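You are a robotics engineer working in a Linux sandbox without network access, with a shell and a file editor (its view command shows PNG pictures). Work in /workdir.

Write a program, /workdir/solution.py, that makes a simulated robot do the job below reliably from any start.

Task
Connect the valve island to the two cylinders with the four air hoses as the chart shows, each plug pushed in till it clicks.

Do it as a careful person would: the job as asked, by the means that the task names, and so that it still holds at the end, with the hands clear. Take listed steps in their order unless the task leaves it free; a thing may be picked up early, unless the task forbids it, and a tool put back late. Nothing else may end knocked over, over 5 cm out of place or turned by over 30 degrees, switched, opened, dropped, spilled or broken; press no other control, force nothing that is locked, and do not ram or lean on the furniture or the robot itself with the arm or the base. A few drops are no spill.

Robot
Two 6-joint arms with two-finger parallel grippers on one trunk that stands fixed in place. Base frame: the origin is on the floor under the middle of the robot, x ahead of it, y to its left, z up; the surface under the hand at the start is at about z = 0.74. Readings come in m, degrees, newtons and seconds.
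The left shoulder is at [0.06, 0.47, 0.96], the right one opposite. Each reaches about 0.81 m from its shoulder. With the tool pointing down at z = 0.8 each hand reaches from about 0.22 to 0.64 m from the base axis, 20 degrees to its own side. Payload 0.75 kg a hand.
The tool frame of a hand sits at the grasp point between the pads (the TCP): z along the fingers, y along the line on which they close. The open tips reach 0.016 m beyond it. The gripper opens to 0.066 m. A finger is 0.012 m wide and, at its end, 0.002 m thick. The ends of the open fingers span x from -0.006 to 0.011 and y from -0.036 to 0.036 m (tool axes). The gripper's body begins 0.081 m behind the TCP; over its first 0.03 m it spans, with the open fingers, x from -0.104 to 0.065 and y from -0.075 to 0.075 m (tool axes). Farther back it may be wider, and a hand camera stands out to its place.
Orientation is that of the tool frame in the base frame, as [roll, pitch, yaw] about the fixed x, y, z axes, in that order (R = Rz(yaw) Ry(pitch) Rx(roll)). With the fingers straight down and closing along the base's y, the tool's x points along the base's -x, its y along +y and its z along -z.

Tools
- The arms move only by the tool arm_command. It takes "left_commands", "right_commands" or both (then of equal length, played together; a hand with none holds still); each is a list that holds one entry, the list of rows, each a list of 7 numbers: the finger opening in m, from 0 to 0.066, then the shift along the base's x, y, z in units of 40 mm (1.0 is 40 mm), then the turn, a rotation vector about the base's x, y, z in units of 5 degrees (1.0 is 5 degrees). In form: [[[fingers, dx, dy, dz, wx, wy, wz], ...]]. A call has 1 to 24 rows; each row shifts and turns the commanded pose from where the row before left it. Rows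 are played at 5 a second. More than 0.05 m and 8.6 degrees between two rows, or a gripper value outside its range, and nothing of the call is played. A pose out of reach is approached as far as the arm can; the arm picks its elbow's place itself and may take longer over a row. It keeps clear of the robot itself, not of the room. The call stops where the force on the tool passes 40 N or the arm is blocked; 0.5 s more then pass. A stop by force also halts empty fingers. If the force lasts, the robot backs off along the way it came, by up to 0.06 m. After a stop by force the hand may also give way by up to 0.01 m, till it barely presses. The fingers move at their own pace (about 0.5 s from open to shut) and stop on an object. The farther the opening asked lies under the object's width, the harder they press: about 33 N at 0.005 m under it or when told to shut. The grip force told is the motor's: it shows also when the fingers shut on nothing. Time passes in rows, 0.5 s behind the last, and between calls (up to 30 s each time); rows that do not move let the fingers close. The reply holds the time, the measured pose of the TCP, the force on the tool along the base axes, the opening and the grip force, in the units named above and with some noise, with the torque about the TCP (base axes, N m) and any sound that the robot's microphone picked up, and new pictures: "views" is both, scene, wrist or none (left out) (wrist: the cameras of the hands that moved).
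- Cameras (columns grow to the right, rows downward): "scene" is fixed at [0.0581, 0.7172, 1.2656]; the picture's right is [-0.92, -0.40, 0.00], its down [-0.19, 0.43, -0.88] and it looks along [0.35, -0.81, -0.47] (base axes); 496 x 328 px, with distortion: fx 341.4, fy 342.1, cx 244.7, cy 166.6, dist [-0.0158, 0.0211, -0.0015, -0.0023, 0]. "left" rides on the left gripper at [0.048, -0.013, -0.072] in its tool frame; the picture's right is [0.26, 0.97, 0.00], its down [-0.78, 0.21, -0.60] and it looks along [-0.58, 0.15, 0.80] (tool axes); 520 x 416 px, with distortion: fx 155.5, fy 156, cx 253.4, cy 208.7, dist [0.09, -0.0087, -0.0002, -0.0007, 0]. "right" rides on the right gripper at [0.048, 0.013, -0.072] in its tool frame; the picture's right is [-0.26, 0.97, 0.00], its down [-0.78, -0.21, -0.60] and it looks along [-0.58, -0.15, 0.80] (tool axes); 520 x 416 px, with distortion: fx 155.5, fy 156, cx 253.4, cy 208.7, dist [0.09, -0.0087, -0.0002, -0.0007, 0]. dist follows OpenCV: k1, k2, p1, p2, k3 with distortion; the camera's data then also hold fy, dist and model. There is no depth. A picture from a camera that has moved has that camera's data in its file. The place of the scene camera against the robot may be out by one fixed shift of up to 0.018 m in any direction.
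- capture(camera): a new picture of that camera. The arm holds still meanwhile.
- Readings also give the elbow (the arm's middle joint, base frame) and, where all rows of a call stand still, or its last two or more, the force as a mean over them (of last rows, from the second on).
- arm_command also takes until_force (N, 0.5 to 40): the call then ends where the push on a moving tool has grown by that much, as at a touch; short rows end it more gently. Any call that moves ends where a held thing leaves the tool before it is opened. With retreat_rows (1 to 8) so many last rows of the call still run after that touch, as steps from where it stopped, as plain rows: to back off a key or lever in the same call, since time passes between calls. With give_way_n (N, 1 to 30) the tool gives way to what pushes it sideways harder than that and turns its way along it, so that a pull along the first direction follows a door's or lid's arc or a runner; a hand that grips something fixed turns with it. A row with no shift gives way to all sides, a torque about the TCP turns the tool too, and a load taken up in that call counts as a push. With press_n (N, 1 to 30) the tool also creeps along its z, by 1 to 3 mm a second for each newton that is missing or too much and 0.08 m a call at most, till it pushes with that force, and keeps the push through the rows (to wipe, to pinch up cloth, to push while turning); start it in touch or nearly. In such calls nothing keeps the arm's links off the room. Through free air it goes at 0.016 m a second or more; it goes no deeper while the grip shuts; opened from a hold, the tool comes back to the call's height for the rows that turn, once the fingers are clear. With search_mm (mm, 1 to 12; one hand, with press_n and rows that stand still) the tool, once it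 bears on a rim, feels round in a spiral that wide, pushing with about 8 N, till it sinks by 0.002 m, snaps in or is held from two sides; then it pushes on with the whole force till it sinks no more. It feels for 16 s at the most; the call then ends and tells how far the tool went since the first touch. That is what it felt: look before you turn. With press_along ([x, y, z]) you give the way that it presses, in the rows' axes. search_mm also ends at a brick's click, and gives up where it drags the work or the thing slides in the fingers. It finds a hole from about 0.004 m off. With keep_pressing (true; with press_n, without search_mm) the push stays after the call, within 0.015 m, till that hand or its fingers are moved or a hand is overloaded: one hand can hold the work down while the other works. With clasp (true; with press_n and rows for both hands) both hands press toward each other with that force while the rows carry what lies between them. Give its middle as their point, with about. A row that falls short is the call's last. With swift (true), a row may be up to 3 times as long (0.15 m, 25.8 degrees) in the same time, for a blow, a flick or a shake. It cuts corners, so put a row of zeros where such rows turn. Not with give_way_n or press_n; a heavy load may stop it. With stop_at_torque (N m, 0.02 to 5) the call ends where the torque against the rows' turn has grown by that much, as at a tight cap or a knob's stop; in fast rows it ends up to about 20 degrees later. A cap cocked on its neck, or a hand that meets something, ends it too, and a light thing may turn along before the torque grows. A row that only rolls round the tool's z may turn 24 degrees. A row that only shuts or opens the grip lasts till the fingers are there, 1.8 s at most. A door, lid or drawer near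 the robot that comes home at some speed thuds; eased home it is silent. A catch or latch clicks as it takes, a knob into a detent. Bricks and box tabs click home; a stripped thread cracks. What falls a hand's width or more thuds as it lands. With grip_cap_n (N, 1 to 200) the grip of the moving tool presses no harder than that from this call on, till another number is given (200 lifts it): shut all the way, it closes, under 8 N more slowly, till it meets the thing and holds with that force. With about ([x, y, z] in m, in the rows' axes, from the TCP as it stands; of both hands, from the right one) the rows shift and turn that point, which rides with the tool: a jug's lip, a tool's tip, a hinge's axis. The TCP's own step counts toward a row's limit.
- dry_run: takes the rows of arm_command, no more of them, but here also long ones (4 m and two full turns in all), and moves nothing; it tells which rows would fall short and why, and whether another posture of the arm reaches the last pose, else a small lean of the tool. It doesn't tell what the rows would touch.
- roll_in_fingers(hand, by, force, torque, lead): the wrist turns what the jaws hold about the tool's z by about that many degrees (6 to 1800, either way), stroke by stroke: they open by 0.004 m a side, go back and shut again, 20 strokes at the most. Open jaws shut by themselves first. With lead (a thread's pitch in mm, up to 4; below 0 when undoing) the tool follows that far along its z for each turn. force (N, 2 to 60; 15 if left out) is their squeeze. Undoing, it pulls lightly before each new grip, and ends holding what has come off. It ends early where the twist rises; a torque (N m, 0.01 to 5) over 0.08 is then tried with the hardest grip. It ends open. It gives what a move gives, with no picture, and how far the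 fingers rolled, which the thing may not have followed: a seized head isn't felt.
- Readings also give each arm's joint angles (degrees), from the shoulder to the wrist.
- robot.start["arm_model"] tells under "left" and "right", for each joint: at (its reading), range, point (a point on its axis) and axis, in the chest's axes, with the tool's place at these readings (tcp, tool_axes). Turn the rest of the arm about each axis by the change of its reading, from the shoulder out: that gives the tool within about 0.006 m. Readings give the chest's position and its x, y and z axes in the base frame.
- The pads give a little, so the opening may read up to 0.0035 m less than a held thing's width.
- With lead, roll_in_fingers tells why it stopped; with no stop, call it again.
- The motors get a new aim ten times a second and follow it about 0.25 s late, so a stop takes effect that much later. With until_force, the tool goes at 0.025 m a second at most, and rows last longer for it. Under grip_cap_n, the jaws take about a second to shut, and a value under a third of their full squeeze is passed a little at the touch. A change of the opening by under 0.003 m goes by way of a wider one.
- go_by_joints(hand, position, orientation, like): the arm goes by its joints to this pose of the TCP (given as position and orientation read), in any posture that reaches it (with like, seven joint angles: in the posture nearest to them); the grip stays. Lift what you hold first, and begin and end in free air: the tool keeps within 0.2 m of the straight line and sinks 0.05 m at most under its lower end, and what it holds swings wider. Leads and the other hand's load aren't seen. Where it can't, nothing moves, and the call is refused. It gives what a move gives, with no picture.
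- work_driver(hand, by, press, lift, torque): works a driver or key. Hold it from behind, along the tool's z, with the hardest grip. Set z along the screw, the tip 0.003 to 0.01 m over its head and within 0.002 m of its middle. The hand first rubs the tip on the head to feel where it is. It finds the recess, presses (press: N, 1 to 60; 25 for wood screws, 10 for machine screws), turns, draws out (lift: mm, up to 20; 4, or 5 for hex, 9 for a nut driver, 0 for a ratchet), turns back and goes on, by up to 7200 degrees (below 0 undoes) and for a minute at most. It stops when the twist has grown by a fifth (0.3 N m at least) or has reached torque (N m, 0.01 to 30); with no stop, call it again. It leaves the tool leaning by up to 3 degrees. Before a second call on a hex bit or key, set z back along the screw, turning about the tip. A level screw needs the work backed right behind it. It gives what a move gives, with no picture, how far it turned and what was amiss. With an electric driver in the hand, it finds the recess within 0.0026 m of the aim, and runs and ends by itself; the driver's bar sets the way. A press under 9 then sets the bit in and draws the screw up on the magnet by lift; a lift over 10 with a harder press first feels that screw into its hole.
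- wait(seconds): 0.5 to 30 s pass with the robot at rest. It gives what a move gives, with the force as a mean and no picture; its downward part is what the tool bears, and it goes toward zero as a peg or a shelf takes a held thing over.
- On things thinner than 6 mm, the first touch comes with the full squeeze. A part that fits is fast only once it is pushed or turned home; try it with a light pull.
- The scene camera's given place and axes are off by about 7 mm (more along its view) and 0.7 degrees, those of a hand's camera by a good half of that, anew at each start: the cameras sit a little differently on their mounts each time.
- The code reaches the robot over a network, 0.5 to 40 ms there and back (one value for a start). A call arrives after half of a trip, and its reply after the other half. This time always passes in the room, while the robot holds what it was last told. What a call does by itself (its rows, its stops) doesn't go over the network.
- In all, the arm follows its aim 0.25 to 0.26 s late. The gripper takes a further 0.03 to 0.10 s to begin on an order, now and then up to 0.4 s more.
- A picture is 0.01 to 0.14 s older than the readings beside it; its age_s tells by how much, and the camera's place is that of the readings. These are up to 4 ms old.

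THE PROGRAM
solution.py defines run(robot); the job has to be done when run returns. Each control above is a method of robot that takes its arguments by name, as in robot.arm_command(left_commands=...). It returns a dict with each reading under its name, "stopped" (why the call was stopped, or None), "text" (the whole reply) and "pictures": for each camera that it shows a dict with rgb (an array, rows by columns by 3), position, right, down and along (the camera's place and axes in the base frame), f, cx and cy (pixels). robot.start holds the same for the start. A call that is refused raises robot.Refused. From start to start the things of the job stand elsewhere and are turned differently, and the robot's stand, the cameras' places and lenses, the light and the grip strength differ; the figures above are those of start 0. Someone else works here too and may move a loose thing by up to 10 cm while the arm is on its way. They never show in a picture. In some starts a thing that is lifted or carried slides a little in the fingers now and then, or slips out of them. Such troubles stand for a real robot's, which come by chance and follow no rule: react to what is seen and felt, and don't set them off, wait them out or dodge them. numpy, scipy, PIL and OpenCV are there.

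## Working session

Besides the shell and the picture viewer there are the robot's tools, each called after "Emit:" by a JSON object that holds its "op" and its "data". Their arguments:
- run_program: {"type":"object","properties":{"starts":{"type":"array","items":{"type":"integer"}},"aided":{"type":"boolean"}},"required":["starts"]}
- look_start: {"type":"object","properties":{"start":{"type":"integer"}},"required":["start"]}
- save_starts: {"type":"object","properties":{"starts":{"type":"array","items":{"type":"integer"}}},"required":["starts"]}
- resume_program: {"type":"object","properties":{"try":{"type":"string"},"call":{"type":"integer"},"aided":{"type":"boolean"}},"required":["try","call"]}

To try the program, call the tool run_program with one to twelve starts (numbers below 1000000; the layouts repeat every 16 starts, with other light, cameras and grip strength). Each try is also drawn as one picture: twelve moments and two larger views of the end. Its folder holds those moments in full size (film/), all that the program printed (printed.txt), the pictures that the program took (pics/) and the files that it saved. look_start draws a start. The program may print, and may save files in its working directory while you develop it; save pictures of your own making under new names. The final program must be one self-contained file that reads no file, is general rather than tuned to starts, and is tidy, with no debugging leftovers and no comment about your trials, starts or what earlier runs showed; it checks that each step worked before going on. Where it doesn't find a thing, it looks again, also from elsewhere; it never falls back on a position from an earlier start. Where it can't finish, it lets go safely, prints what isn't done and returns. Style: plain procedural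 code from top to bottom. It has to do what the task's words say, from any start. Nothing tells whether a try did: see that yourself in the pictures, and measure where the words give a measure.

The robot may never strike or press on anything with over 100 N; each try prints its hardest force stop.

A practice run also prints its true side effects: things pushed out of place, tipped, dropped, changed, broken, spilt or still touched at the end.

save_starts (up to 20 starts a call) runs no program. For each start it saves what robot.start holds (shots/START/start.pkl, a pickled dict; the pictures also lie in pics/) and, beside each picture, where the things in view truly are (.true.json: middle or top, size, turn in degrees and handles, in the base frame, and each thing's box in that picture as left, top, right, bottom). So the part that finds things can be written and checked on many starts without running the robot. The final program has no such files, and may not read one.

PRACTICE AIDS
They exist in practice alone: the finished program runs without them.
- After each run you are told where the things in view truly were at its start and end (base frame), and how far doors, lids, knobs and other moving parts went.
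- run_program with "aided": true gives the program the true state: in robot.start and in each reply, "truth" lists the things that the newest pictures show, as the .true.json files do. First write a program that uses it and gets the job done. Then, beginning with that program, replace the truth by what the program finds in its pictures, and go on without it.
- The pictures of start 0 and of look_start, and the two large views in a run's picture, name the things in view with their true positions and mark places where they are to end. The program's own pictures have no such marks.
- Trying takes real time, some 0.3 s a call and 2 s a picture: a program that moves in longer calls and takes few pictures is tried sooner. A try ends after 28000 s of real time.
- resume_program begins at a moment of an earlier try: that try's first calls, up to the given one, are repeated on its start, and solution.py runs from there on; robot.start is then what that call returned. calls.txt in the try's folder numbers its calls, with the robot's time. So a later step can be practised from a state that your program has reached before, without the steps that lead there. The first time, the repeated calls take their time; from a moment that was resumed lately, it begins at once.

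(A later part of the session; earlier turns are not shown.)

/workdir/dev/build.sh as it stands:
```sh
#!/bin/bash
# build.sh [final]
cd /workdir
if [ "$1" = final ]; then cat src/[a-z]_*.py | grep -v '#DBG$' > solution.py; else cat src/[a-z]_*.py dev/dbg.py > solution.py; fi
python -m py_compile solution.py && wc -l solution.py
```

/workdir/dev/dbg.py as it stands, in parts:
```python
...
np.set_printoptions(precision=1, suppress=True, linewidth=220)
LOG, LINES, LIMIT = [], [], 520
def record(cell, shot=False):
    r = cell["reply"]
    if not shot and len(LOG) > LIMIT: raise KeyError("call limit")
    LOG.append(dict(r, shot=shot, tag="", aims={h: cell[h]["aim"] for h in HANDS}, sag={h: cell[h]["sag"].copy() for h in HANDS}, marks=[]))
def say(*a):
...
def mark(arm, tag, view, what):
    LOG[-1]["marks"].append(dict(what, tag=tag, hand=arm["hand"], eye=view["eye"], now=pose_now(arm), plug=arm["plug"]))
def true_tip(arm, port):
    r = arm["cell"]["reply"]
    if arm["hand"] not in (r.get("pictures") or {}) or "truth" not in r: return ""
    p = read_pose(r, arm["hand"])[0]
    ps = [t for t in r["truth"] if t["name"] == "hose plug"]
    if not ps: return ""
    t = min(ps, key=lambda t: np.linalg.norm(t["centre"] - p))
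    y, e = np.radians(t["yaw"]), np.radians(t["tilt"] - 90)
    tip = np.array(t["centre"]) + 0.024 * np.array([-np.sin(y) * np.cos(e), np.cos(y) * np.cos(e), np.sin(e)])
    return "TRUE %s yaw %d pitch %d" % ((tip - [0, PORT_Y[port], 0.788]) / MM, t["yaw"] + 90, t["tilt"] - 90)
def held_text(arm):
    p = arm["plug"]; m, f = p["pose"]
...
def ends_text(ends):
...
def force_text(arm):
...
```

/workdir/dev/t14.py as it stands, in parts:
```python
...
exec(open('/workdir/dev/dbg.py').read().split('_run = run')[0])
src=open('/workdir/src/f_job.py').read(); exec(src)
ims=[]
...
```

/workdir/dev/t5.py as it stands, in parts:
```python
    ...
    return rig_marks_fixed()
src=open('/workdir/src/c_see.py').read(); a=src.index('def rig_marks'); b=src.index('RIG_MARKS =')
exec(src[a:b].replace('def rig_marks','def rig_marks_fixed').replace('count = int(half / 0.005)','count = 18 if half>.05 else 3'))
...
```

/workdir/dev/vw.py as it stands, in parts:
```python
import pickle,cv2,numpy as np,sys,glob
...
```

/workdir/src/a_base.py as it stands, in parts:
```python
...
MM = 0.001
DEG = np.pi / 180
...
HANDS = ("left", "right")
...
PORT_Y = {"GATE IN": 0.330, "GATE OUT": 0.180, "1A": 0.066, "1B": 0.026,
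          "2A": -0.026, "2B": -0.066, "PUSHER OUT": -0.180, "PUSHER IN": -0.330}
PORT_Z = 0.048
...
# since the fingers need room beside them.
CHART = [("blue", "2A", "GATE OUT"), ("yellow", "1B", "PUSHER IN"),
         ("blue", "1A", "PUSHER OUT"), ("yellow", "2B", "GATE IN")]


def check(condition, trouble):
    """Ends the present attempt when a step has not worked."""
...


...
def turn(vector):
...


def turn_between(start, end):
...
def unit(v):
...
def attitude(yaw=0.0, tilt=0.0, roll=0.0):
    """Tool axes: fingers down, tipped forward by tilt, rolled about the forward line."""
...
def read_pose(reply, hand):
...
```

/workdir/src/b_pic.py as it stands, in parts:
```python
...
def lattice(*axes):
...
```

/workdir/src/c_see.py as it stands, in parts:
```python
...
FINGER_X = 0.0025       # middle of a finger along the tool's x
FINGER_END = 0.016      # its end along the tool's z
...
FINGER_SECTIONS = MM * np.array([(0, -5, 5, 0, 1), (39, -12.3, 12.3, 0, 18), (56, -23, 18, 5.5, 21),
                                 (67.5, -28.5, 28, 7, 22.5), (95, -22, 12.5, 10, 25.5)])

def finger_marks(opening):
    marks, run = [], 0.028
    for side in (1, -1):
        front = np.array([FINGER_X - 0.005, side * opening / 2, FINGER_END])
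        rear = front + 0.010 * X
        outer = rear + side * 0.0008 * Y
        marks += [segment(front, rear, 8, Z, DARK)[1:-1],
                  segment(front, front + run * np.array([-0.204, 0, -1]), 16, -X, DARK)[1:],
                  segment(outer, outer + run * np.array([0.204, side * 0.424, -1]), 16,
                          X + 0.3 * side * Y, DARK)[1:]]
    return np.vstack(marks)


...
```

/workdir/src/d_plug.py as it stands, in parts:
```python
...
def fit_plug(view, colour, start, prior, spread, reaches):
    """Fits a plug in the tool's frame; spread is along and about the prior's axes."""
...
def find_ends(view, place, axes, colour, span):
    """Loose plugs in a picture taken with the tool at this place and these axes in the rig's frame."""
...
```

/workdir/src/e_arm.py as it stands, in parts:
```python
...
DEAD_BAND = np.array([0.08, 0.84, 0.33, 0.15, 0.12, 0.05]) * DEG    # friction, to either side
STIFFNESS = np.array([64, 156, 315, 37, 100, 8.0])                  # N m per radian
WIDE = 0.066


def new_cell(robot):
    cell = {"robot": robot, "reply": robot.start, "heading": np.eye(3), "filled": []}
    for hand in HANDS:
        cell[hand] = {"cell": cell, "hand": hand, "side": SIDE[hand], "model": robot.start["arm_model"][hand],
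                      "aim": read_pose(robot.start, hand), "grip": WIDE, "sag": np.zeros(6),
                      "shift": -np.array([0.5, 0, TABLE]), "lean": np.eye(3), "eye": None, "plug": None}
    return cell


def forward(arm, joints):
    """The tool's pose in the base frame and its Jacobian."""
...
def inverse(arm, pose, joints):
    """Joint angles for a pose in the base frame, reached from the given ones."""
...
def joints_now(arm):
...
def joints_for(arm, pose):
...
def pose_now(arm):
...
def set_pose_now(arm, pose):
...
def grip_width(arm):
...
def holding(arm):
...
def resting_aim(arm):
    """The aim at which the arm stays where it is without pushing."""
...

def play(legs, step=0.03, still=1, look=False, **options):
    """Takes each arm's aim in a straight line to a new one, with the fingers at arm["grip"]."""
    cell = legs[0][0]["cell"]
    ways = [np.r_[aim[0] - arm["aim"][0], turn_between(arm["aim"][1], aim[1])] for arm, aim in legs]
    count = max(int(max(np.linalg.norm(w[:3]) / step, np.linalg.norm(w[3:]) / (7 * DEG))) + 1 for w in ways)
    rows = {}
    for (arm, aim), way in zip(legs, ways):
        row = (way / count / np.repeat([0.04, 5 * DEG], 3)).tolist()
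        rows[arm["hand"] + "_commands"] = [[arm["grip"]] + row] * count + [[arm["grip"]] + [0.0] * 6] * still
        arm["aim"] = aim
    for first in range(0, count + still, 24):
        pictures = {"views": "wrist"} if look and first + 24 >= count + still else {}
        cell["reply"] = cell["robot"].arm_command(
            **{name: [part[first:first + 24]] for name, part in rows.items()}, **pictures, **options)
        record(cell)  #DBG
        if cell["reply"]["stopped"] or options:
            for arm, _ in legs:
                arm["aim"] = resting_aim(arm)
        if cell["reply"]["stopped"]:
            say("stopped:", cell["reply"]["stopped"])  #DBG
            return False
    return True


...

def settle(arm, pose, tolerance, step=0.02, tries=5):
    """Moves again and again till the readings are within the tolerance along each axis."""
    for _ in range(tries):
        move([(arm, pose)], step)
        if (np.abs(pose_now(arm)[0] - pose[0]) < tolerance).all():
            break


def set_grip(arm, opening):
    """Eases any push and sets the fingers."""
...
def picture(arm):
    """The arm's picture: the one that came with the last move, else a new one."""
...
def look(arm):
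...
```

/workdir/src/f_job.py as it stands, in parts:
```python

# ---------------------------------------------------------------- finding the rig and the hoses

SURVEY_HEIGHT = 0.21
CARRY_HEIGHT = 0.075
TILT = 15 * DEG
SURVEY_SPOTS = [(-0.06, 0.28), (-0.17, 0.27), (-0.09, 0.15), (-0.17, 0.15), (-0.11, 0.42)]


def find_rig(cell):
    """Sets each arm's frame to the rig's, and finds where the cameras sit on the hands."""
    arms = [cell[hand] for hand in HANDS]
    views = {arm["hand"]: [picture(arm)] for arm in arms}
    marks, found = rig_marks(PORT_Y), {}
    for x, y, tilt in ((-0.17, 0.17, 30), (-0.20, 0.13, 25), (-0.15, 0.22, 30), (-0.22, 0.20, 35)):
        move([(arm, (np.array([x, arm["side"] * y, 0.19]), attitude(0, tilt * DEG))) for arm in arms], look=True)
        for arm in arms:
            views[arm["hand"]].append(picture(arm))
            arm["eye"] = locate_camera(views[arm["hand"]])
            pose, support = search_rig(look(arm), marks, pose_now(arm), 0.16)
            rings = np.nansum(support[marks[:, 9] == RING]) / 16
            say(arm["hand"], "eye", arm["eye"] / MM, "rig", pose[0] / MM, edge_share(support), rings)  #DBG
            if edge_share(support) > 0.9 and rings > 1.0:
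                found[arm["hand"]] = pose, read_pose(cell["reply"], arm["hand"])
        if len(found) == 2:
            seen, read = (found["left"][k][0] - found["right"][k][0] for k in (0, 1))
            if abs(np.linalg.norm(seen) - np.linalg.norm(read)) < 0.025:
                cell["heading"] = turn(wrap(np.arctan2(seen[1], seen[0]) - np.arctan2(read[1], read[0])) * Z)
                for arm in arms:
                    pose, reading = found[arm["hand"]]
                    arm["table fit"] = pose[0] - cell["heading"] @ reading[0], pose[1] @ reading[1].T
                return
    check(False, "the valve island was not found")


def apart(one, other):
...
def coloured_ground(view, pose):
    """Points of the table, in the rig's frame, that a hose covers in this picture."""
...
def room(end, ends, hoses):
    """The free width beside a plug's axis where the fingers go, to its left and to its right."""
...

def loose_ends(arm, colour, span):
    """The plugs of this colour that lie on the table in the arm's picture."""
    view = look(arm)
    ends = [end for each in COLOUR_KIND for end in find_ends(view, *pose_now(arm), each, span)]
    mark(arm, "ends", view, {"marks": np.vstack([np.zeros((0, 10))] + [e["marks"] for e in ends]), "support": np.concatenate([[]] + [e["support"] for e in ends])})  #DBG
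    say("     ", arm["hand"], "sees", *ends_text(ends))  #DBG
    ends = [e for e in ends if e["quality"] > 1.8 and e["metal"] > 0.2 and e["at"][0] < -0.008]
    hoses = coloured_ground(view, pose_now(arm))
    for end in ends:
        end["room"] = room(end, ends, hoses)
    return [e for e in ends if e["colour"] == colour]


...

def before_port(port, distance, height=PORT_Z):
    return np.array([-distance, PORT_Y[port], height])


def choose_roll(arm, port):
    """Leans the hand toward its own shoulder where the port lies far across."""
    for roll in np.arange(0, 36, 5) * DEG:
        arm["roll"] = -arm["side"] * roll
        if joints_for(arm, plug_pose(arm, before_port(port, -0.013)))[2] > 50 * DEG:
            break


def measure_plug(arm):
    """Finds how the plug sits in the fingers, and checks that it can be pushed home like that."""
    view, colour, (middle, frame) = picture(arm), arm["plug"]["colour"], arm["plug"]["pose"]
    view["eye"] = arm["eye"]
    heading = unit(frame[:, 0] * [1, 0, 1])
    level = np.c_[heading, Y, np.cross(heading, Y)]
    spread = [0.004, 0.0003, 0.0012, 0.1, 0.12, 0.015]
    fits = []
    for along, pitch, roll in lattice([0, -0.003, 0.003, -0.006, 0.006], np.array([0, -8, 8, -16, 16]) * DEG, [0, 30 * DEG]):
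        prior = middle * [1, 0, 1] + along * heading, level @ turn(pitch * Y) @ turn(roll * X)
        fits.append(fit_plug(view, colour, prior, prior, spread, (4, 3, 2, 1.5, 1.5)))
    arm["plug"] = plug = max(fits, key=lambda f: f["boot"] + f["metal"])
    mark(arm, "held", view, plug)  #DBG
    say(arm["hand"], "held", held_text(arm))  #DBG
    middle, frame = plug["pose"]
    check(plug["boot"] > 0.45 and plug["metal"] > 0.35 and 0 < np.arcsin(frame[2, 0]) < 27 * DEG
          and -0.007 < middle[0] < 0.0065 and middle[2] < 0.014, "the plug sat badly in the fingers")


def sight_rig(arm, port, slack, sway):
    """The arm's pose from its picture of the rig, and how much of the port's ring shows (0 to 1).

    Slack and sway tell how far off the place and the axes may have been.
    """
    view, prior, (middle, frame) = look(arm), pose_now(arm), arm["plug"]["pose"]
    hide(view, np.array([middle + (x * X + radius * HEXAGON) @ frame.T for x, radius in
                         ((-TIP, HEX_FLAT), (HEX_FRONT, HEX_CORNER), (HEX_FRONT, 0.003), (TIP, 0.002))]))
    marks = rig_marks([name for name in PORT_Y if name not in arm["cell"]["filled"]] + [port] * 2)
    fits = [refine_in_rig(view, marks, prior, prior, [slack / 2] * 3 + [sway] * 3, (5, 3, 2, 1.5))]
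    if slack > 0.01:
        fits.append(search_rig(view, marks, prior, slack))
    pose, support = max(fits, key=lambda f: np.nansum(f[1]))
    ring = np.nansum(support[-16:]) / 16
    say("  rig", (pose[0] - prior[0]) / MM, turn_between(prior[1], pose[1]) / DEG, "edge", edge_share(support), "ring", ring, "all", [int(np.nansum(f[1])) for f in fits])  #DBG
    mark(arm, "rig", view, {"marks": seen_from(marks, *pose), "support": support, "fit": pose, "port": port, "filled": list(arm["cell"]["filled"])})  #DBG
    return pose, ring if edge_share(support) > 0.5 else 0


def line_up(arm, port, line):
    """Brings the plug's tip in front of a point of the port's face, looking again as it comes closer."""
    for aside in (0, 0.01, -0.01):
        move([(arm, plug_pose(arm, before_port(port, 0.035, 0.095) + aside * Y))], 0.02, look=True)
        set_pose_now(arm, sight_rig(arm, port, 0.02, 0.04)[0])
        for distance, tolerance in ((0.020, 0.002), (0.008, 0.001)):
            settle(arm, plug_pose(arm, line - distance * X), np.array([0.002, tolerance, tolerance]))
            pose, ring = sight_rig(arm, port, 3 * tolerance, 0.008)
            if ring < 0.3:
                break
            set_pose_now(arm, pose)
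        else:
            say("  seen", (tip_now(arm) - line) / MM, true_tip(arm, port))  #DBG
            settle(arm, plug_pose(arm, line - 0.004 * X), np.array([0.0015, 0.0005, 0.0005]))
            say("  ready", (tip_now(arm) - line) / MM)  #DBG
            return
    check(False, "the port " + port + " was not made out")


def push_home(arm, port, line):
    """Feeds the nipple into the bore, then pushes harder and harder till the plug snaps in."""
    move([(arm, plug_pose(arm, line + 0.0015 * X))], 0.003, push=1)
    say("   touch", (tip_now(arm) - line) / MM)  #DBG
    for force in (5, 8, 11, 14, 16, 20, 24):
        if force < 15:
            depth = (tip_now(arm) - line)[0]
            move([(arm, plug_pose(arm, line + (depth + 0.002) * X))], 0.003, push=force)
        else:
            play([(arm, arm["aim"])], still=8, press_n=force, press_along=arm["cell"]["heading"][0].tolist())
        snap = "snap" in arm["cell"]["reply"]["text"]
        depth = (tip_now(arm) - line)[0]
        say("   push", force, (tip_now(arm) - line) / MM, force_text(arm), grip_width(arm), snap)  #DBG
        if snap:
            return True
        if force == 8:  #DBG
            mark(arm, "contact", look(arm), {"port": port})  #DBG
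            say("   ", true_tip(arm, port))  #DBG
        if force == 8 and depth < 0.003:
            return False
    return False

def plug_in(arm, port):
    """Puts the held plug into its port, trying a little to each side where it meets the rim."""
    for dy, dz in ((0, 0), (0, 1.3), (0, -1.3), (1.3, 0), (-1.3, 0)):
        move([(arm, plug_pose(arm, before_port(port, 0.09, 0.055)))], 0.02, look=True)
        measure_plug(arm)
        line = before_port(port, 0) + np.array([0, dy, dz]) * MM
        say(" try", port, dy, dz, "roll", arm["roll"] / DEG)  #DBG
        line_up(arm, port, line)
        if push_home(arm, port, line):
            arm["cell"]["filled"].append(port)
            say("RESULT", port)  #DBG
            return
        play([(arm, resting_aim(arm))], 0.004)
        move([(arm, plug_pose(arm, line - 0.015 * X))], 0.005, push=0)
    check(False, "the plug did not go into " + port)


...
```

```bash
cd /workdir; cp -r src /workdir/dev/src_018; python - <<'E'
import re
def sub(f,a,b):
    s=open(f).read(); assert s.count(a)==1,(f,a,s.count(a)); open(f,'w').write(s.replace(a,b))
sub('src/a_base.py','''CHART = [("blue", "2A", "GATE OUT"), ("yellow", "1B", "PUSHER IN"),
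         ("blue", "1A", "PUSHER OUT"), ("yellow", "2B", "GATE IN")]
''','''CHART = [("yellow", "1B", "PUSHER IN"), ("blue", "2A", "GATE OUT"),
         ("yellow", "2B", "GATE IN"), ("blue", "1A", "PUSHER OUT")]
HOSE_LENGTH = 0.58      # between the middles of its plugs
''')
s=open('src/e_arm.py').read()
i=s.index('def play('); j=s.index('def settle(')
s=s[:i]+'''def way_to(arm, aim):
    """The shift and the turn from the arm's aim to a new one, in the units of a row."""
    way = np.r_[aim[0] - arm["aim"][0], turn_between(arm["aim"][1], aim[1])]
    return way / np.repeat([0.04, 5 * DEG], 3)


def in_reach(arm, pose):
    row = [0.03] + way_to(arm, forward(arm, joints_for(arm, pose) + arm["sag"])[0]).tolist()
    reply = arm["cell"]["robot"].dry_run(**{arm["hand"] + "_commands": [[row]]})
    return arm["hand"] + " hand would fall short" not in reply


def play(legs, step=0.03, still=1, look=False, free=True):
    """Takes each arm's aim in a straight line to a new one, with the fingers at arm["grip"]."""
    cell = legs[0][0]["cell"]
    ways = [way_to(arm, aim) for arm, aim in legs]
    count = max(int(max(np.linalg.norm(w[:3]) * 0.04 / step, np.linalg.norm(w[3:]) / 1.4)) + 1 for w in ways)
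    rows = {}
    for (arm, aim), way in zip(legs, ways):
        rows[arm["hand"] + "_commands"] = ([[arm["grip"]] + (way / count).tolist()] * count
                                           + [[arm["grip"]] + [0.0] * 6] * still)
        arm["aim"] = aim
    for first in range(0, count + still, 24):
        views = {"views": "wrist"} if look and first + 24 >= count + still else {}
        cell["reply"] = cell["robot"].arm_command(
            **{name: [part[first:first + 24]] for name, part in rows.items()}, **views)
        record(cell)  #DBG
        if cell["reply"]["stopped"]:
            say("stopped:", cell["reply"]["stopped"])  #DBG
            for arm, _ in legs:
                arm["aim"] = resting_aim(arm) if free else read_pose(cell["reply"], arm["hand"])
            return False
    return True


def move(legs, step=0.03, look=False, push=None):
    """Moves arms to poses, allowing for sag and friction; push is a force along the rig's x.

    Without a push the way has to be free, and the move teaches how the joints sag.
    """
    plans = []
    for arm, pose in legs:
        now, goal = joints_now(arm), joints_for(arm, pose)
        aim = goal + arm["sag"] + np.sign(goal - now) * DEAD_BAND
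        if push is None:
            aim = np.where(np.abs(goal - now) > 0.04 * DEG, aim, inverse(arm, arm["aim"], now))
        else:
            jacobian = forward(arm, goal)[1][:3]
            bend = arm["cell"]["heading"][0] @ jacobian / STIFFNESS
            aim += bend * min(push, MOST_LAG / np.linalg.norm(jacobian @ bend))
        plans.append((arm, now, aim))
    done = play([(arm, forward(arm, aim)[0]) for arm, _, aim in plans], step, look=look, free=push is None)
    for arm, before, aim in plans:
        check(not arm["plug"] or holding(arm), "the plug slipped out of the fingers")
        if push is None:
            check(done, "the arm was stopped on its way")
            now = joints_now(arm)
            went, lag = now - before, aim - now
            rate = np.interp(np.abs(went), [0.11 * DEG, 0.12 * DEG, 1.5 * DEG], [0, 0.5, 1])
            sag = arm["sag"] + rate * (lag - np.sign(went) * DEAD_BAND - arm["sag"])
            arm["sag"] = np.clip(np.clip(sag, lag - 1.2 * DEAD_BAND, lag + 1.2 * DEAD_BAND), -6 * DEG, 6 * DEG)


'''+s[j:]
s=s.replace('WIDE = 0.066\n','MOST_LAG = 0.065        # an aim farther from the tool counts as a blocked arm\nWIDE = 0.066\n')
s=s.replace('"heading": np.eye(3), "filled": []}','"heading": np.eye(3), "filled": [], "setbacks": 0}')
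s=s.replace('play([(arm, resting_aim(arm))], 0.004)\n    arm["grip"] = opening\n    play([(arm, arm["aim"])], still=4)','play([(arm, resting_aim(arm))], 0.006, free=False)\n    arm["grip"] = opening\n    play([(arm, arm["aim"])], still=4, free=False)')
open('src/e_arm.py','w').write(s)

s=open('src/f_job.py').read()
find_rig=s[s.index('def find_rig('):s.index('def loose_ends(')]
sight_rig=s[s.index('def sight_rig('):s.index('def line_up(')]
new='''

# ---------------------------------------------------------------- finding the rig and the hoses

SURVEY_HEIGHT = 0.21
SURVEY_SPOTS = [(-0.17, 0.27), (-0.06, 0.28), (-0.09, 0.15), (-0.17, 0.15), (-0.08, 0.42), (-0.17, 0.42)]


'''+find_rig+'''def before_port(port, distance, height=PORT_Z):
    return np.array([-distance, PORT_Y[port], height])


def plugged_in(end, eye, ports):
    """Whether what looks like a plug on the table is one that sits in a port."""
    line = unit(end["at"] - eye)
    return abs(end["yaw"]) < 50 * DEG and any(
        np.linalg.norm(np.cross(line, before_port(port, HEX_FRONT) - eye)) < 0.025 for port in ports)


def loose_ends(arm, colour, span):
    """The plugs of this colour that lie on the table in the arm's picture."""
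    view, (place, axes) = look(arm), pose_now(arm)
    ends = [end for each in COLOUR_KIND for end in find_ends(view, place, axes, each, span)]
    mark(arm, "ends", view, {"marks": np.vstack([np.zeros((0, 10))] + [e["marks"] for e in ends]), "support": np.concatenate([[]] + [e["support"] for e in ends])})  #DBG
    say("     ", arm["hand"], "sees", *ends_text(ends))  #DBG
    ends = [e for e in ends if e["quality"] > 1.7 and e["metal"] > 0.2 and e["at"][0] < -0.008
            and not plugged_in(e, place + axes @ view["eye"], arm["cell"]["filled"])]
    hoses = coloured_ground(view, (place, axes))
    for end in ends:
        end["room"] = room(end, ends, hoses)
    return [e for e in ends if e["colour"] == colour]


def over_table(arm, x, aside):
    """A pose for looking down on the arm's own side, with the picture square to the rig."""
    return np.array([x, arm["side"] * aside, SURVEY_HEIGHT]), attitude(-arm["side"] * 15 * DEG)


def survey(arm, colour, count, likely=(), wanted=lambda end: True):
    """Looks down from spot after spot till so many plugs have shown clearly on the arm's side."""
    arm["shift"], arm["lean"] = arm["table fit"]
    arm["grip"], ends = WIDE, []
    for spot in np.roll([*likely, *SURVEY_SPOTS], -arm["cell"]["setbacks"], axis=0):
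        move([(arm, over_table(arm, *spot))], look=True)
        seen = [e for e in loose_ends(arm, colour, 0.3)
                if wanted(e) and arm["side"] * (e["at"][1] + 0.12 * np.sin(e["yaw"])) > 0]
        seen, ends = sorted(ends + seen, key=lambda e: -e["quality"]), []
        for end in seen:
            if all(apart(end, better) > 0.016 for better in ends):
                ends.append(end)
        clear = [e for e in ends if e["quality"] > 2.1]
        if len(clear) >= count:
            return clear
    return ends[:count]


# ---------------------------------------------------------------- picking a plug up and laying it down

TILT = 19 * DEG         # of the fingers against a held plug, which keeps them off the port's face
CARRY_HEIGHT = 0.08
LANES = (-0.19, -0.115)  # where plugs are laid down, well away from the table's edge and the rig


def raised(pose, height):
    return pose[0] + height * Z, pose[1]


def grasp_pose(arm, end, opening, offset=0.0):
    """The pose with the finger ends on the table beside the hexagon, leaning clear of the rig and the robot."""
    from_rig = np.clip(23 * DEG - np.arctan((-end["at"][0] - 0.022) / 0.08), 0, 30 * DEG)
    for lean in np.arange(from_rig, -36 * DEG, -4 * DEG):
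        for yaw in end["yaw"] - arm["side"] * np.arange(0, 60, 3) * DEG:
            axes = attitude(yaw, TILT + lean * max(np.cos(yaw), 0), -lean * np.sin(yaw))
            corners = lattice([-0.005, 0.005], [-opening / 2 - 0.001, opening / 2 + 0.001], [0]) @ axes.T
            depth = (HEX_FLAT + corners[:, 2].min()) / -axes[2, 2]
            place = (end["at"] + turn(end["yaw"] * Z) @ [-0.0035, offset, 0]
                     + axes @ [-FINGER_X, 0, depth - FINGER_END])
            if abs(joints_for(arm, (place, axes))[5]) < 163 * DEG:
                break
        if from_rig > 0 or in_reach(arm, (place - [0.004, 0, 0.008], axes)):
            return place, axes
    check(False, "a plug lay out of reach")


def sight_end(arm, end, span, within):
    """The same plug in a new picture."""
    ends = [e for e in loose_ends(arm, end["colour"], span) if apart(e, end) < within]
    check(ends, "a plug was no longer where it had been seen")
    return min(ends, key=lambda e: apart(e, end))


def take(arm, end):
    """Picks a plug up by its hexagon, with the camera over the hose."""
    arm["grip"] = 0.045
    for _ in range(3):
        expected = end
        move([(arm, raised(grasp_pose(arm, end, 0.03), 0.09))], look=True)
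        end = sight_end(arm, end, 0.18, 0.13)
        if apart(end, expected) < 0.02:
            break
    inner = np.clip(end["room"] - 0.003, 0.011, 0.014)
    arm["grip"], offset = float(inner.sum()), (inner[0] - inner[1]) / 2
    say(arm["hand"], "take", end["colour"], end["at"] / MM, end["yaw"] / DEG, "room", end["room"] / MM)  #DBG
    settle(arm, raised(grasp_pose(arm, end, arm["grip"], offset), 0.026), 0.002)
    end = sight_end(arm, end, 0.07, 0.012)
    pose = grasp_pose(arm, end, arm["grip"], offset)
    settle(arm, raised(pose, 0.018), np.array([0.001, 0.001, 0.003]), tries=3)
    move([(arm, raised(pose, -0.004))], 0.005, push=0)
    say("  down", (pose_now(arm)[0] - pose[0]) / MM, force_text(arm), "lean %.0f" % np.degrees(np.arcsin(pose[1][2, 1])))  #DBG
    set_grip(arm, 0.0)
    check(holding(arm), "the fingers missed the plug")
    place, axes = pose_now(arm)
    middle = axes.T @ (end["at"] - np.r_[place[:2], pose[0][2] + 0.0005]) * [1, 0, 1]
    heading = unit(axes.T @ turn(end["yaw"] * Z)[:, 0] * [1, 0, 1])
    arm["plug"] = {"colour": end["colour"], "pose": (middle, np.c_[heading, Y, np.cross(heading, Y)])}
    arm["berth"] = np.clip(end["at"][0], LANES[0], -0.07), max(arm["side"] * end["at"][1], 0.15)
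    say("  grasped", middle / MM, "off", (place - pose[0]) / MM, grip_width(arm))  #DBG
    move([(arm, raised(pose, 0.03))], 0.012)


def plug_pose(arm, tip, yaw=0.0, roll=0.0, dip=0.0):
    """The tool's pose that puts the held plug's tip at this point, with the nose down by dip."""
    middle, frame = arm["plug"]["pose"]
    axes = attitude(yaw, TILT, roll)
    for _ in range(3):
        axes = turn(np.cross(axes @ frame[:, 0], turn(yaw * Z) @ turn(dip * Y) @ X)) @ axes
    return tip - axes @ (middle + TIP * frame[:, 0]), axes


def over_berth(arm, height):
    """The pose with the held plug so high over the place where it is to lie, pointing outward."""
    x, aside = arm["berth"]
    return plug_pose(arm, np.array([x, arm["side"] * (aside + TIP), HEX_CORNER + height]), arm["side"] * 90 * DEG)


def draw_back(arm):
    """Lifts the tool over the plugs and ports around it, and away from the rig."""
    place, axes = pose_now(arm)
    move([(arm, (np.array([min(place[0], -0.07), place[1], max(place[2], CARRY_HEIGHT)]), axes))], 0.02)


def let_go(arm):
    """Opens a little and draws the fingers off upward and back."""
    arm["plug"] = None
    set_grip(arm, max(0.026, min(arm["grip"], grip_width(arm))))
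    place, axes = pose_now(arm)
    if place[2] < 0.1:
        move([(arm, (place - 0.03 * axes[:, 2], axes))], 0.01, push=0)
        move([(arm, (np.array([np.clip(place[0], -0.17, -0.08), place[1], 0.14]), axes))], push=0)


def put_down(arm):
    settle(arm, over_berth(arm, 0.015), 0.004, tries=2)
    move([(arm, over_berth(arm, 0.001))], 0.007, push=0)
    let_go(arm)


def draw_out(holder, seeker, colour):
    """Draws a hose aside by one end and lays that down; returns its other end, now near the middle.

    Of the two hoses of a colour the rear one is taken first.  When the other's turn comes,
    the first one's loose end lies far more than a hose's length from the end in the hand.
    """
    filled = holder["cell"]["filled"]
    twins = sum(each == colour and valve not in filled for each, valve, _ in CHART)
    parked = sum(valve in filled and PORT_Y[valve] * holder["side"] < 0 for _, valve, _ in CHART)

    def handiest(ends):
        return max(ends, key=lambda e: (e["room"].min() > 0.011, -e["at"][0]))

    ends = survey(holder, colour, twins, [(-0.06, 0.28)] * (twins == 1))
    check(ends, "no " + colour + " plug was found")
    far = handiest(ends)
    for aside in (0.41, 0.44, 0.47):
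        spot = {"at": np.array([LANES[parked], holder["side"] * aside, HEX_FLAT])}
        if aside > 0.41 or apart(far, spot) > 0.04:
            if not holder["plug"]:
                take(holder, far)
            holder["berth"], far = (LANES[parked], aside), spot
            move([(holder, over_berth(holder, 0.03))], 0.015)
        ends = survey(seeker, colour, 1, [(LANES[parked] + 0.035, HOSE_LENGTH - aside)],
                      lambda e: apart(e, far) < HOSE_LENGTH + 0.04)
        say("  drawn", aside, *ends_text(ends), [e["room"] / MM for e in ends])  #DBG
        if ends and handiest(ends)["room"].min() > 0.011:
            break
    if holder["plug"]:
        put_down(holder)
    check(ends, "the other end of a " + colour + " hose was not found")
    return handiest(ends)


# ---------------------------------------------------------------- plugging in

def tip_now(arm):
    (place, axes), (middle, frame) = pose_now(arm), arm["plug"]["pose"]
    return place + axes @ (middle + TIP * frame[:, 0])


def facing(arm, tip, dip=0.0):
    """The pose with the held plug's tip at this point and facing the rig."""
    return plug_pose(arm, tip, 0, arm["roll"], dip)


def choose_roll(arm, port):
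    """Leans the hand toward its own shoulder where the port lies far across."""
    for roll in np.arange(0, 36, 5) * DEG:
        arm["roll"] = -arm["side"] * roll
        if joints_for(arm, facing(arm, before_port(port, -0.013)))[2] > 50 * DEG:
            break


def measure_plug(arm):
    """Finds how the plug sits in the fingers, and checks that it can be pushed home like that."""
    view, colour, (middle, frame) = picture(arm), arm["plug"]["colour"], arm["plug"]["pose"]
    view["eye"] = arm["eye"]
    heading = unit(frame[:, 0] * [1, 0, 1])
    level = np.c_[heading, Y, np.cross(heading, Y)]
    spread = [0.004, 0.0003, 0.0012, 0.1, 0.12, 0.015]
    fits = []
    for along, pitch, roll in lattice([0, -0.003, 0.003, -0.006, 0.006], np.array([0, -8, 8, -16, 16]) * DEG, [0, 30 * DEG]):
        prior = middle * [1, 0, 1] + along * heading, level @ turn(pitch * Y) @ turn(roll * X)
        fits.append(fit_plug(view, colour, prior, prior, spread, (4, 3, 2, 1.5, 1.5)))
    arm["plug"] = plug = max(fits, key=lambda f: f["boot"] + f["metal"])
    middle, frame = plug["pose"]
    finger = np.c_[FINGER_X + FINGER_SECTIONS[:, 1], 0 * FINGER_SECTIONS[:, 0], FINGER_END - FINGER_SECTIONS[:, 0]]
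    clearance = HEX_FRONT - ((finger - middle) @ frame[:, 0]).max()
    mark(arm, "held", view, plug)  #DBG
    say(arm["hand"], "held", held_text(arm), "clear", clearance / MM)  #DBG
    check(plug["boot"] > 0.45 and plug["metal"] > 0.35 and np.arcsin(frame[2, 0]) < 30 * DEG
          and clearance > 0.0005 and middle[0] > -0.008 and middle[2] < 0.014, "the plug sat badly in the fingers")


'''+sight_rig+'''def line_up(arm, port, line):
    """Brings the plug's tip in front of a point of the port's face, looking again as it comes closer."""
    for aside in (0, 0.01, -0.01):
        move([(arm, facing(arm, before_port(port, 0.035, 0.095) + aside * Y))], 0.02, look=True)
        set_pose_now(arm, sight_rig(arm, port, 0.02, 0.04)[0])
        for distance, tolerance in ((0.020, 0.002), (0.008, 0.001)):
            settle(arm, facing(arm, line - distance * X), np.array([0.002, tolerance, tolerance]))
            pose, ring = sight_rig(arm, port, 3 * tolerance, 0.008)
            if ring < 0.3:
                break
            set_pose_now(arm, pose)
        else:
            say("  seen", (tip_now(arm) - line) / MM, true_tip(arm, port))  #DBG
            settle(arm, facing(arm, line - 0.004 * X), np.array([0.0015, 0.0005, 0.0005]))
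            say("  ready", (tip_now(arm) - line) / MM)  #DBG
            return
    check(False, "the port " + port + " was not made out")


def push_home(arm, line):
    """Feeds the nipple into the bore, then pushes harder and harder till the plug snaps in."""
    move([(arm, facing(arm, line + 0.0015 * X))], 0.003, push=1)
    say("   touch", (tip_now(arm) - line) / MM)  #DBG
    for force, lead in ((5, 2), (8, 2), (12, 2), (15, 3), (18, 4), (20, 5), (22, 6), (24, 8), (24, 10)):
        depth = (tip_now(arm) - line)[0]
        if force > 8 and depth < 0.003:
            break
        move([(arm, facing(arm, line + (depth + lead * MM) * X))], 0.004, push=force)
        reply = arm["cell"]["reply"]
        say("   push", force, (tip_now(arm) - line) / MM, force_text(arm), grip_width(arm), "snap" in reply["text"])  #DBG
        if "snap" in reply["text"]:
            return True
        if reply["stopped"]:
            break
    return False


def plug_in(arm, port):
    """Puts the held plug into its port, trying a little to each side where it meets the rim."""
    draw_back(arm)
    choose_roll(arm, port)
    for dy, dz in ((0, 0), (0, 0.8), (0, -1.0), (1.2, 0), (-1.2, 0), (0, 2.0)):
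        move([(arm, facing(arm, before_port(port, 0.075, 0.07), 20 * DEG))], 0.02, look=True)
        measure_plug(arm)
        line = before_port(port, 0) + np.array([0, dy, dz]) * MM
        say(" try", port, dy, dz, "roll", arm["roll"] / DEG)  #DBG
        line_up(arm, port, line)
        if push_home(arm, line):
            arm["cell"]["filled"].append(port)
            say("RESULT", port)  #DBG
            let_go(arm)
            return
        play([(arm, resting_aim(arm))], 0.006, free=False)
        move([(arm, facing(arm, line - 0.015 * X))], 0.005, push=0)
    check(False, "the plug did not go into " + port)


# ---------------------------------------------------------------- the job

def stand_clear(cell):
    """Lays down whatever is held and lifts both hands away from the work."""
    for arm in (cell[hand] for hand in HANDS):
        try:
            if arm["plug"] and holding(arm):
                draw_back(arm)
                move([(arm, over_berth(arm, 0.06))], 0.02)
                put_down(arm)
        except (RuntimeError, cell["robot"].Refused) as trouble:
            print("While laying a plug down:", trouble)
        let_go(arm)


def connect(cell, colour, port):
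    """Finds the plug for a port, picks it up and plugs it in."""
    arm, other = (cell[hand] for hand in (HANDS if PORT_Y[port] > 0 else HANDS[::-1]))
    if abs(PORT_Y[port]) < 0.1:
        end = draw_out(other, arm, colour)
    else:
        ends = survey(arm, colour, 1, [(-0.14, 0.38)])
        check(ends, "the " + colour + " plug for " + port + " was not found")
        end = ends[0]
    take(arm, end)
    plug_in(arm, port)
    move([(arm, over_table(arm, -0.12, 0.28))])
    snapshot(cell, port)  #DBG


def run(robot):
    cell = new_cell(robot)
    steps = [(colour, valve) for colour, valve, _ in CHART]
    steps += sorted(((colour, port) for colour, _, port in CHART), key=lambda step: abs(PORT_Y[step[1]]))
    for _ in range(SETBACKS):
        try:
            if "table fit" not in cell["left"]:
                find_rig(cell)
            for colour, port in steps:
                if port not in cell["filled"]:
                    connect(cell, colour, port)
                    cell["setbacks"] = 0
            break
        except (RuntimeError, robot.Refused) as trouble:
            say("FAILED", trouble)  #DBG
            print("Setback:", trouble)
            cell["setbacks"] += 1
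            stand_clear(cell)
            snapshot(cell, "fail")  #DBG
    missing = [port for port in PORT_Y if port not in cell["filled"]]
    print("Not connected: " + ", ".join(missing) if missing else "All eight plugs have clicked in.")
'''
open('src/f_job.py','w').write(new)
sub('dev/dbg.py','LOG, LINES, LIMIT = [], [], 520','LOG, LINES, LIMIT, SETBACKS = [], [], 640, 4')
sub('dev/dbg.py','def true_tip','''def snapshot(cell, name):
    r = cell["robot"].capture(camera="scene")
    cv2.imwrite("s_%03d_%s.png" % (len(LOG), name.replace(" ", "")), np.asarray(r["pictures"]["scene"]["rgb"])[:, :, ::-1])
    open("trace.txt", "w").write("\\n".join(LINES) + "\\n")
def true_tip''')
sub('dev/dbg.py','(tip - [0, PORT_Y[port], 0.788]) / MM','(tip - [0, PORT_Y[port], 0.788]) / MM')
E
sed -i 's/range(SETBACKS)/range(SETBACKS)/' src/f_job.py; dev/build.sh; python - <<'E'
exec(open('/workdir/dev/T.py').read())
for x,z,t in ((1.2,10.3,14.7),(3.3,11,15),(-1,9.5,19),(-1,9.5,12),(2,9.5,19),(-1,9.5,26)):
    middle=np.array([x,0,z])*MM; f=np.array([-np.cos(t*DEG),0,np.sin(t*DEG)])
    finger = np.c_[FINGER_X + FINGER_SECTIONS[:, 1], 0 * FINGER_SECTIONS[:, 0], FINGER_END - FINGER_SECTIONS[:, 0]]
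    print(x,z,t,(HEX_FRONT-(finger-middle)@f)/MM)
E
```

```text
1132 solution.py
1.2 10.3 14.7 [ 4.97  7.81  1.77 -0.63 12.64]
3.3 11 15 [ 3.1   6.15  0.21 -2.13 11.27]
-1 9.5 19 [ 6.47 12.26  7.68  6.22 21.32]
-1 9.5 12 [ 7.18  8.15  1.22 -1.77 10.3 ]
2 9.5 19 [ 3.63  9.42  4.84  3.39 18.48]
-1 9.5 26 [ 5.8  16.34 14.17 14.27 32.17]
```

```bash
cd /workdir; python - <<'E'
def sub(f,a,b):
    s=open(f).read(); assert s.count(a)==1,(f,a,s.count(a)); open(f,'w').write(s.replace(a,b))
sub('src/f_job.py','''    finger = np.c_[FINGER_X + FINGER_SECTIONS[:, 1], 0 * FINGER_SECTIONS[:, 0], FINGER_END - FINGER_SECTIONS[:, 0]]
    clearance = HEX_FRONT - ((finger - middle) @ frame[:, 0]).max()
''','''    clearance = HEX_FRONT - ((FINGER_FRONT - middle) @ frame[:, 0]).max()
''')
sub('src/c_see.py','''

def finger_marks(''','''# The ends of a finger's front edge, as far up as it can meet the face of a port.
FINGER_FRONT = np.array([[FINGER_X - 0.005, 0, FINGER_END], [FINGER_X - 0.0224, 0, FINGER_END - 0.05]])


def finger_marks(''')
E
dev/build.sh; sed -n 1,14p src/c_see.py; python - <<'E'
exec(open('/workdir/dev/T.py').read())
for x,z,t in ((1.2,10.3,14.7),(3.3,11,15),(-1,9.5,19),(-1,9.5,12),(2,9.5,19),(-1,9.5,26)):
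    middle=np.array([x,0,z])*MM; f=np.array([-np.cos(t*DEG),0,np.sin(t*DEG)])
    print(x,z,t,(HEX_FRONT-(FINGER_FRONT-middle)@f)/MM)
E
```

```text
1133 solution.py

# ---------------------------------------------------------------- the fingers

FINGER_X = 0.0025       # middle of a finger along the tool's x
FINGER_END = 0.016      # its end along the tool's z
# Sections of a finger: height above its end, front, rear, inner and outer face.
FINGER_SECTIONS = MM * np.array([(0, -5, 5, 0, 1), (39, -12.3, 12.3, 0, 18), (56, -23, 18, 5.5, 21),
                                 (67.5, -28.5, 28, 7, 22.5), (95, -22, 12.5, 10, 25.5)])
# The ends of a finger's front edge, as far up as it can meet the face of a port.
FINGER_FRONT = np.array([[FINGER_X - 0.005, 0, FINGER_END], [FINGER_X - 0.0224, 0, FINGER_END - 0.05]])


def finger_marks(opening):
    marks, run = [], 0.028
1.2 10.3 14.7 [4.97 0.83]
3.3 11 15 [ 3.1  -0.76]
-1 9.5 19 [6.47 6.29]
-1 9.5 12 [7.18 0.56]
2 9.5 19 [3.63 3.46]
-1 9.5 26 [ 5.8  12.08]
```

Emit:
{"op": "run_program", "data": {"starts": [0,1,2,5,8,13], "aided": true}}

```text
start 0: the program ran to its end; ended at 482 s after 338 calls; force stops 0; side effects: yellow hose a on the floor; yellow hose b on the floor; picture: runs/020_start0/film.png
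truly, at the start (base frame, m): blue hose middle [0.417, -0.058, 0.744]; hose plug middle [0.418, 0.232, 0.748], turned 0.0 degrees; hose plug middle [0.417, -0.348, 0.748], turned 180.0 degrees; yellow hose middle [0.346, 0.045, 0.748]; hose plug middle [0.324, 0.318, 0.748], turned 20.0 degrees; hose plug middle [0.222, -0.194, 0.748], turned 133.0 degrees; blue hose middle [0.355, -0.09, 0.746]; hose plug middle [0.286, 0.19, 0.748], turned 21.0 degrees; hose plug middle [0.37, -0.377, 0.748], turned 171.0 degrees; yellow hose middle [0.301, -0.003, 0.744]; hose plug middle [0.384, 0.274, 0.748], turned -14.0 degrees; hose plug middle [0.26, -0.285, 0.748], turned -177.0 degrees; air line chart middle [0.726, 0.056, 0.898], turned -97.0 degrees
truly, at the end (base frame, m): blue hose middle [0.417, -0.058, 0.744]; hose plug middle [0.418, 0.232, 0.748], turned 0.0 degrees; hose plug middle [0.417, -0.348, 0.748], turned 180.0 degrees; yellow hose middle [0.259, -0.098, 0.761]; hose plug middle [0.454, 0.026, 0.788], turned -91.0 degrees; hose plug middle [0.279, -0.332, 0.748], turned -142.0 degrees; blue hose middle [0.223, -0.004, 0.683]; hose plug middle [0.127, 0.004, 0.443], turned 35.0 degrees; hose plug middle [0.455, -0.026, 0.788], turned -92.0 degrees; yellow hose middle [0.286, 0.386, 0.005]; hose plug middle [0.105, 0.28, 0.008], turned 82.0 degrees
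Setback: a plug was no longer where it had been seen
Setback: a plug was no longer where it had been seen
Setback: the other end of a yellow hose was not found
Setback: the other end of a yellow hose was not found
Not connected: GATE IN, GATE OUT, 1A, 2B, PUSHER OUT, PUSHER IN
calls 280 real 849 s

start 1: the program ran to its end; ended at 615 s after 497 calls; force stops 4, the hardest at 46 N; side effects: none; picture: runs/020_start1/film.png
truly, at the start (base frame, m): blue hose middle [0.411, -0.099, 0.744]; hose plug middle [0.41, 0.19, 0.748], turned -5.0 degrees; hose plug middle [0.432, -0.388, 0.748], turned -175.0 degrees; yellow hose middle [0.374, 0.083, 0.744]; hose plug middle [0.394, 0.372, 0.748], turned -5.0 degrees; hose plug middle [0.357, -0.206, 0.748], turned 176.0 degrees; blue hose middle [0.311, 0.024, 0.744]; hose plug middle [0.302, 0.313, 0.748], turned 2.0 degrees; hose plug middle [0.32, -0.266, 0.748], turned -178.0 degrees; yellow hose middle [0.258, 0.041, 0.744]; hose plug middle [0.238, 0.33, 0.748], turned 4.0 degrees; hose plug middle [0.277, -0.249, 0.748], turned -176.0 degrees; air line chart middle [0.732, -0.072, 0.898], turned -91.0 degrees
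truly, at the end (base frame, m): blue hose middle [0.316, -0.068, 0.759]; hose plug middle [0.455, 0.066, 0.788], turned -90.0 degrees; hose plug middle [0.455, -0.18, 0.788], turned -89.0 degrees; yellow hose middle [0.345, 0.131, 0.763]; hose plug middle [0.455, 0.33, 0.788], turned -90.0 degrees; hose plug middle [0.455, -0.066, 0.788], turned -90.0 degrees; blue hose middle [0.312, 0.077, 0.763]; hose plug middle [0.455, 0.18, 0.788], turned -90.0 degrees; hose plug middle [0.455, -0.026, 0.788], turned -90.0 degrees; yellow hose middle [0.33, -0.152, 0.77]; hose plug middle [0.455, 0.026, 0.788], turned -90.0 degrees; hose plug middle [0.453, -0.33, 0.788], turned -91.0 degrees; air line chart middle [0.732, -0.072, 0.898], turned -91.0 degrees
Setback: the plug sat badly in the fingers
Setback: the plug sat badly in the fingers
All eight plugs have clicked in.
calls 437 real 1164 s

start 2: the program ran to its end; ended at 456 s after 335 calls; force stops 3, the hardest at 56 N; side effects: none; picture: runs/020_start2/film.png
truly, at the start (base frame, m): blue hose middle [0.46, 0.085, 0.745]; hose plug middle [0.422, 0.371, 0.748], turned 18.0 degrees; hose plug middle [0.469, -0.205, 0.748], turned -179.0 degrees; yellow hose middle [0.444, 0.191, 0.744]; hose plug middle [0.476, 0.479, 0.748], turned -3.0 degrees; hose plug middle [0.41, -0.097, 0.748], turned 174.0 degrees; blue hose middle [0.362, 0.072, 0.744]; hose plug middle [0.36, 0.362, 0.748], turned 1.0 degrees; hose plug middle [0.365, -0.218, 0.748], turned -179.0 degrees; yellow hose middle [0.311, -0.021, 0.744]; hose plug middle [0.331, 0.268, 0.748], turned -4.0 degrees; hose plug middle [0.291, -0.31, 0.748], turned 176.0 degrees
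truly, at the end (base frame, m): blue hose middle [0.416, -0.111, 0.754]; hose plug middle [0.413, -0.398, 0.748], turned -179.0 degrees; yellow hose middle [0.384, 0.182, 0.751]; hose plug middle [0.408, 0.459, 0.748], turned -12.0 degrees; hose plug middle [0.505, -0.016, 0.788], turned -90.0 degrees; blue hose middle [0.342, 0.197, 0.752]; hose plug middle [0.316, 0.471, 0.749], turned -5.0 degrees; hose plug middle [0.505, 0.024, 0.788], turned -90.0 degrees; yellow hose middle [0.311, -0.068, 0.754]; hose plug middle [0.311, -0.315, 0.748], turned -153.0 degrees
Setback: the plug sat badly in the fingers
Setback: a plug was no longer where it had been seen
Setback: the plug sat badly in the fingers
Setback: the fingers missed the plug
Not connected: GATE IN, GATE OUT, PUSHER OUT, PUSHER IN
calls 295 real 781 s

start 5: the program ran to its end; ended at 654 s after 475 calls; force stops 2, the hardest at 54 N; side effects: none; picture: runs/020_start5/film.png
truly, at the start (base frame, m): blue hose middle [0.442, -0.026, 0.745]; hose plug middle [0.447, 0.263, 0.748], turned -6.0 degrees; hose plug middle [0.451, -0.316, 0.748], turned 180.0 degrees; yellow hose middle [0.458, 0.052, 0.744]; hose plug middle [0.472, 0.337, 0.748], turned 9.0 degrees; hose plug middle [0.371, -0.221, 0.748], turned 156.0 degrees; blue hose middle [0.351, 0.04, 0.744]; hose plug middle [0.352, 0.33, 0.748], turned 0.0 degrees; hose plug middle [0.349, -0.25, 0.748], turned 179.0 degrees; yellow hose middle [0.315, 0.118, 0.744]; hose plug middle [0.3, 0.407, 0.748], turned 3.0 degrees; hose plug middle [0.33, -0.172, 0.748], turned -177.0 degrees
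truly, at the end (base frame, m): blue hose middle [0.389, -0.079, 0.752]; hose plug middle [0.505, 0.116, 0.787], turned -90.0 degrees; hose plug middle [0.405, -0.36, 0.748], turned -170.0 degrees; yellow hose middle [0.415, 0.132, 0.765]; hose plug middle [0.395, 0.39, 0.748], turned 23.0 degrees; blue hose middle [0.344, 0.192, 0.753]; hose plug middle [0.331, 0.465, 0.749], turned -7.0 degrees; hose plug middle [0.505, 0.024, 0.788], turned -90.0 degrees; yellow hose middle [0.305, -0.061, 0.755]; hose plug middle [0.505, 0.076, 0.788], turned -90.0 degrees; hose plug middle [0.29, -0.31, 0.748], turned -160.0 degrees; air line chart middle [0.755, -0.04, 0.898], turned -86.0 degrees
Setback: the plug did not go into 1B
Setback: the plug sat badly in the fingers
Setback: the plug sat badly in the fingers
Setback: the plug sat badly in the fingers
Not connected: GATE IN, GATE OUT, PUSHER OUT, PUSHER IN
calls 435 real 1207 s

start 8: the program ran to its end; ended at 543 s after 403 calls; force stops 0; side effects: none; picture: runs/020_start8/film.png
truly, at the start (base frame, m): blue hose middle [0.412, 0.061, 0.746]; hose plug middle [0.377, 0.348, 0.748], turned 10.0 degrees; hose plug middle [0.424, -0.228, 0.748], turned 179.0 degrees; yellow hose middle [0.382, 0.085, 0.745]; hose plug middle [0.412, 0.372, 0.748], turned 0.0 degrees; hose plug middle [0.309, -0.196, 0.748], turned 163.0 degrees; blue hose middle [0.348, 0.124, 0.746]; hose plug middle [0.317, 0.412, 0.748], turned 6.0 degrees; hose plug middle [0.384, -0.164, 0.748], turned -171.0 degrees; yellow hose middle [0.248, 0.021, 0.744]; hose plug middle [0.231, 0.311, 0.748], turned 3.0 degrees; hose plug middle [0.265, -0.268, 0.748], turned -177.0 degrees; air line chart middle [0.749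, -0.047, 0.898], turned -96.0 degrees
truly, at the end (base frame, m): blue hose middle [0.329, -0.092, 0.745]; hose plug middle [0.304, 0.192, 0.749], turned -13.0 degrees; hose plug middle [0.355, -0.381, 0.748], turned -174.0 degrees; yellow hose middle [0.32, 0.174, 0.752]; hose plug middle [0.339, 0.449, 0.748], turned -14.0 degrees; hose plug middle [0.455, -0.016, 0.788], turned -88.0 degrees; blue hose middle [0.278, 0.192, 0.753]; hose plug middle [0.238, 0.463, 0.748], turned 177.0 degrees; hose plug middle [0.454, 0.024, 0.788], turned 90.0 degrees; yellow hose middle [0.256, -0.056, 0.753]; hose plug middle [0.455, 0.076, 0.788], turned -90.0 degrees; hose plug middle [0.256, -0.3, 0.748], turned -152.0 degrees; insulating tape middle [0.77, -0.52, 0.749], turned -90.0 degrees
Setback: the plug sat badly in the fingers
Setback: the plug slipped out of the fingers
Setback: the plug slipped out of the fingers
Setback: the plug sat badly in the fingers
Not connected: GATE IN, GATE OUT, 1A, PUSHER OUT, PUSHER IN
calls 355 real 992 s

start 13: the program ran to its end; ended at 341 s after 246 calls; force stops 4, the hardest at 40 N; side effects: none; picture: runs/020_start13/film.png
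truly, at the start (base frame, m): blue hose middle [0.459, -0.063, 0.745]; hose plug middle [0.403, 0.219, 0.748], turned 24.0 degrees; hose plug middle [0.474, -0.352, 0.748], turned -177.0 degrees; yellow hose middle [0.439, 0.039, 0.744]; hose plug middle [0.459, 0.329, 0.748], turned -2.0 degrees; hose plug middle [0.427, -0.251, 0.748], turned 178.0 degrees; blue hose middle [0.38, -0.095, 0.744]; hose plug middle [0.329, 0.191, 0.748], turned 10.0 degrees; hose plug middle [0.43, -0.38, 0.748], turned -170.0 degrees; yellow hose middle [0.307, -0.015, 0.744]; hose plug middle [0.303, 0.275, 0.748], turned 1.0 degrees; hose plug middle [0.311, -0.305, 0.748], turned -179.0 degrees
truly, at the end (base frame, m): blue hose middle [0.459, -0.063, 0.745]; hose plug middle [0.403, 0.219, 0.748], turned 24.0 degrees; hose plug middle [0.474, -0.352, 0.748], turned -177.0 degrees; yellow hose middle [0.439, 0.039, 0.744]; hose plug middle [0.459, 0.329, 0.748], turned -2.0 degrees; hose plug middle [0.427, -0.251, 0.748], turned 178.0 degrees; blue hose middle [0.384, -0.096, 0.744]; hose plug middle [0.345, 0.192, 0.748], turned 9.0 degrees; hose plug middle [0.431, -0.382, 0.748], turned -170.0 degrees; yellow hose middle [0.312, -0.161, 0.744]; hose plug middle [0.329, 0.128, 0.748], turned -2.0 degrees; hose plug middle [0.288, -0.45, 0.748], turned 175.0 degrees
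Setback: the plug sat badly in the fingers
Setback: the plug sat badly in the fingers
Setback: the plug sat badly in the fingers
Setback: the plug sat badly in the fingers
Not connected: GATE IN, GATE OUT, 1A, 1B, 2A, 2B, PUSHER OUT, PUSHER IN
calls 227 real 576 s
```

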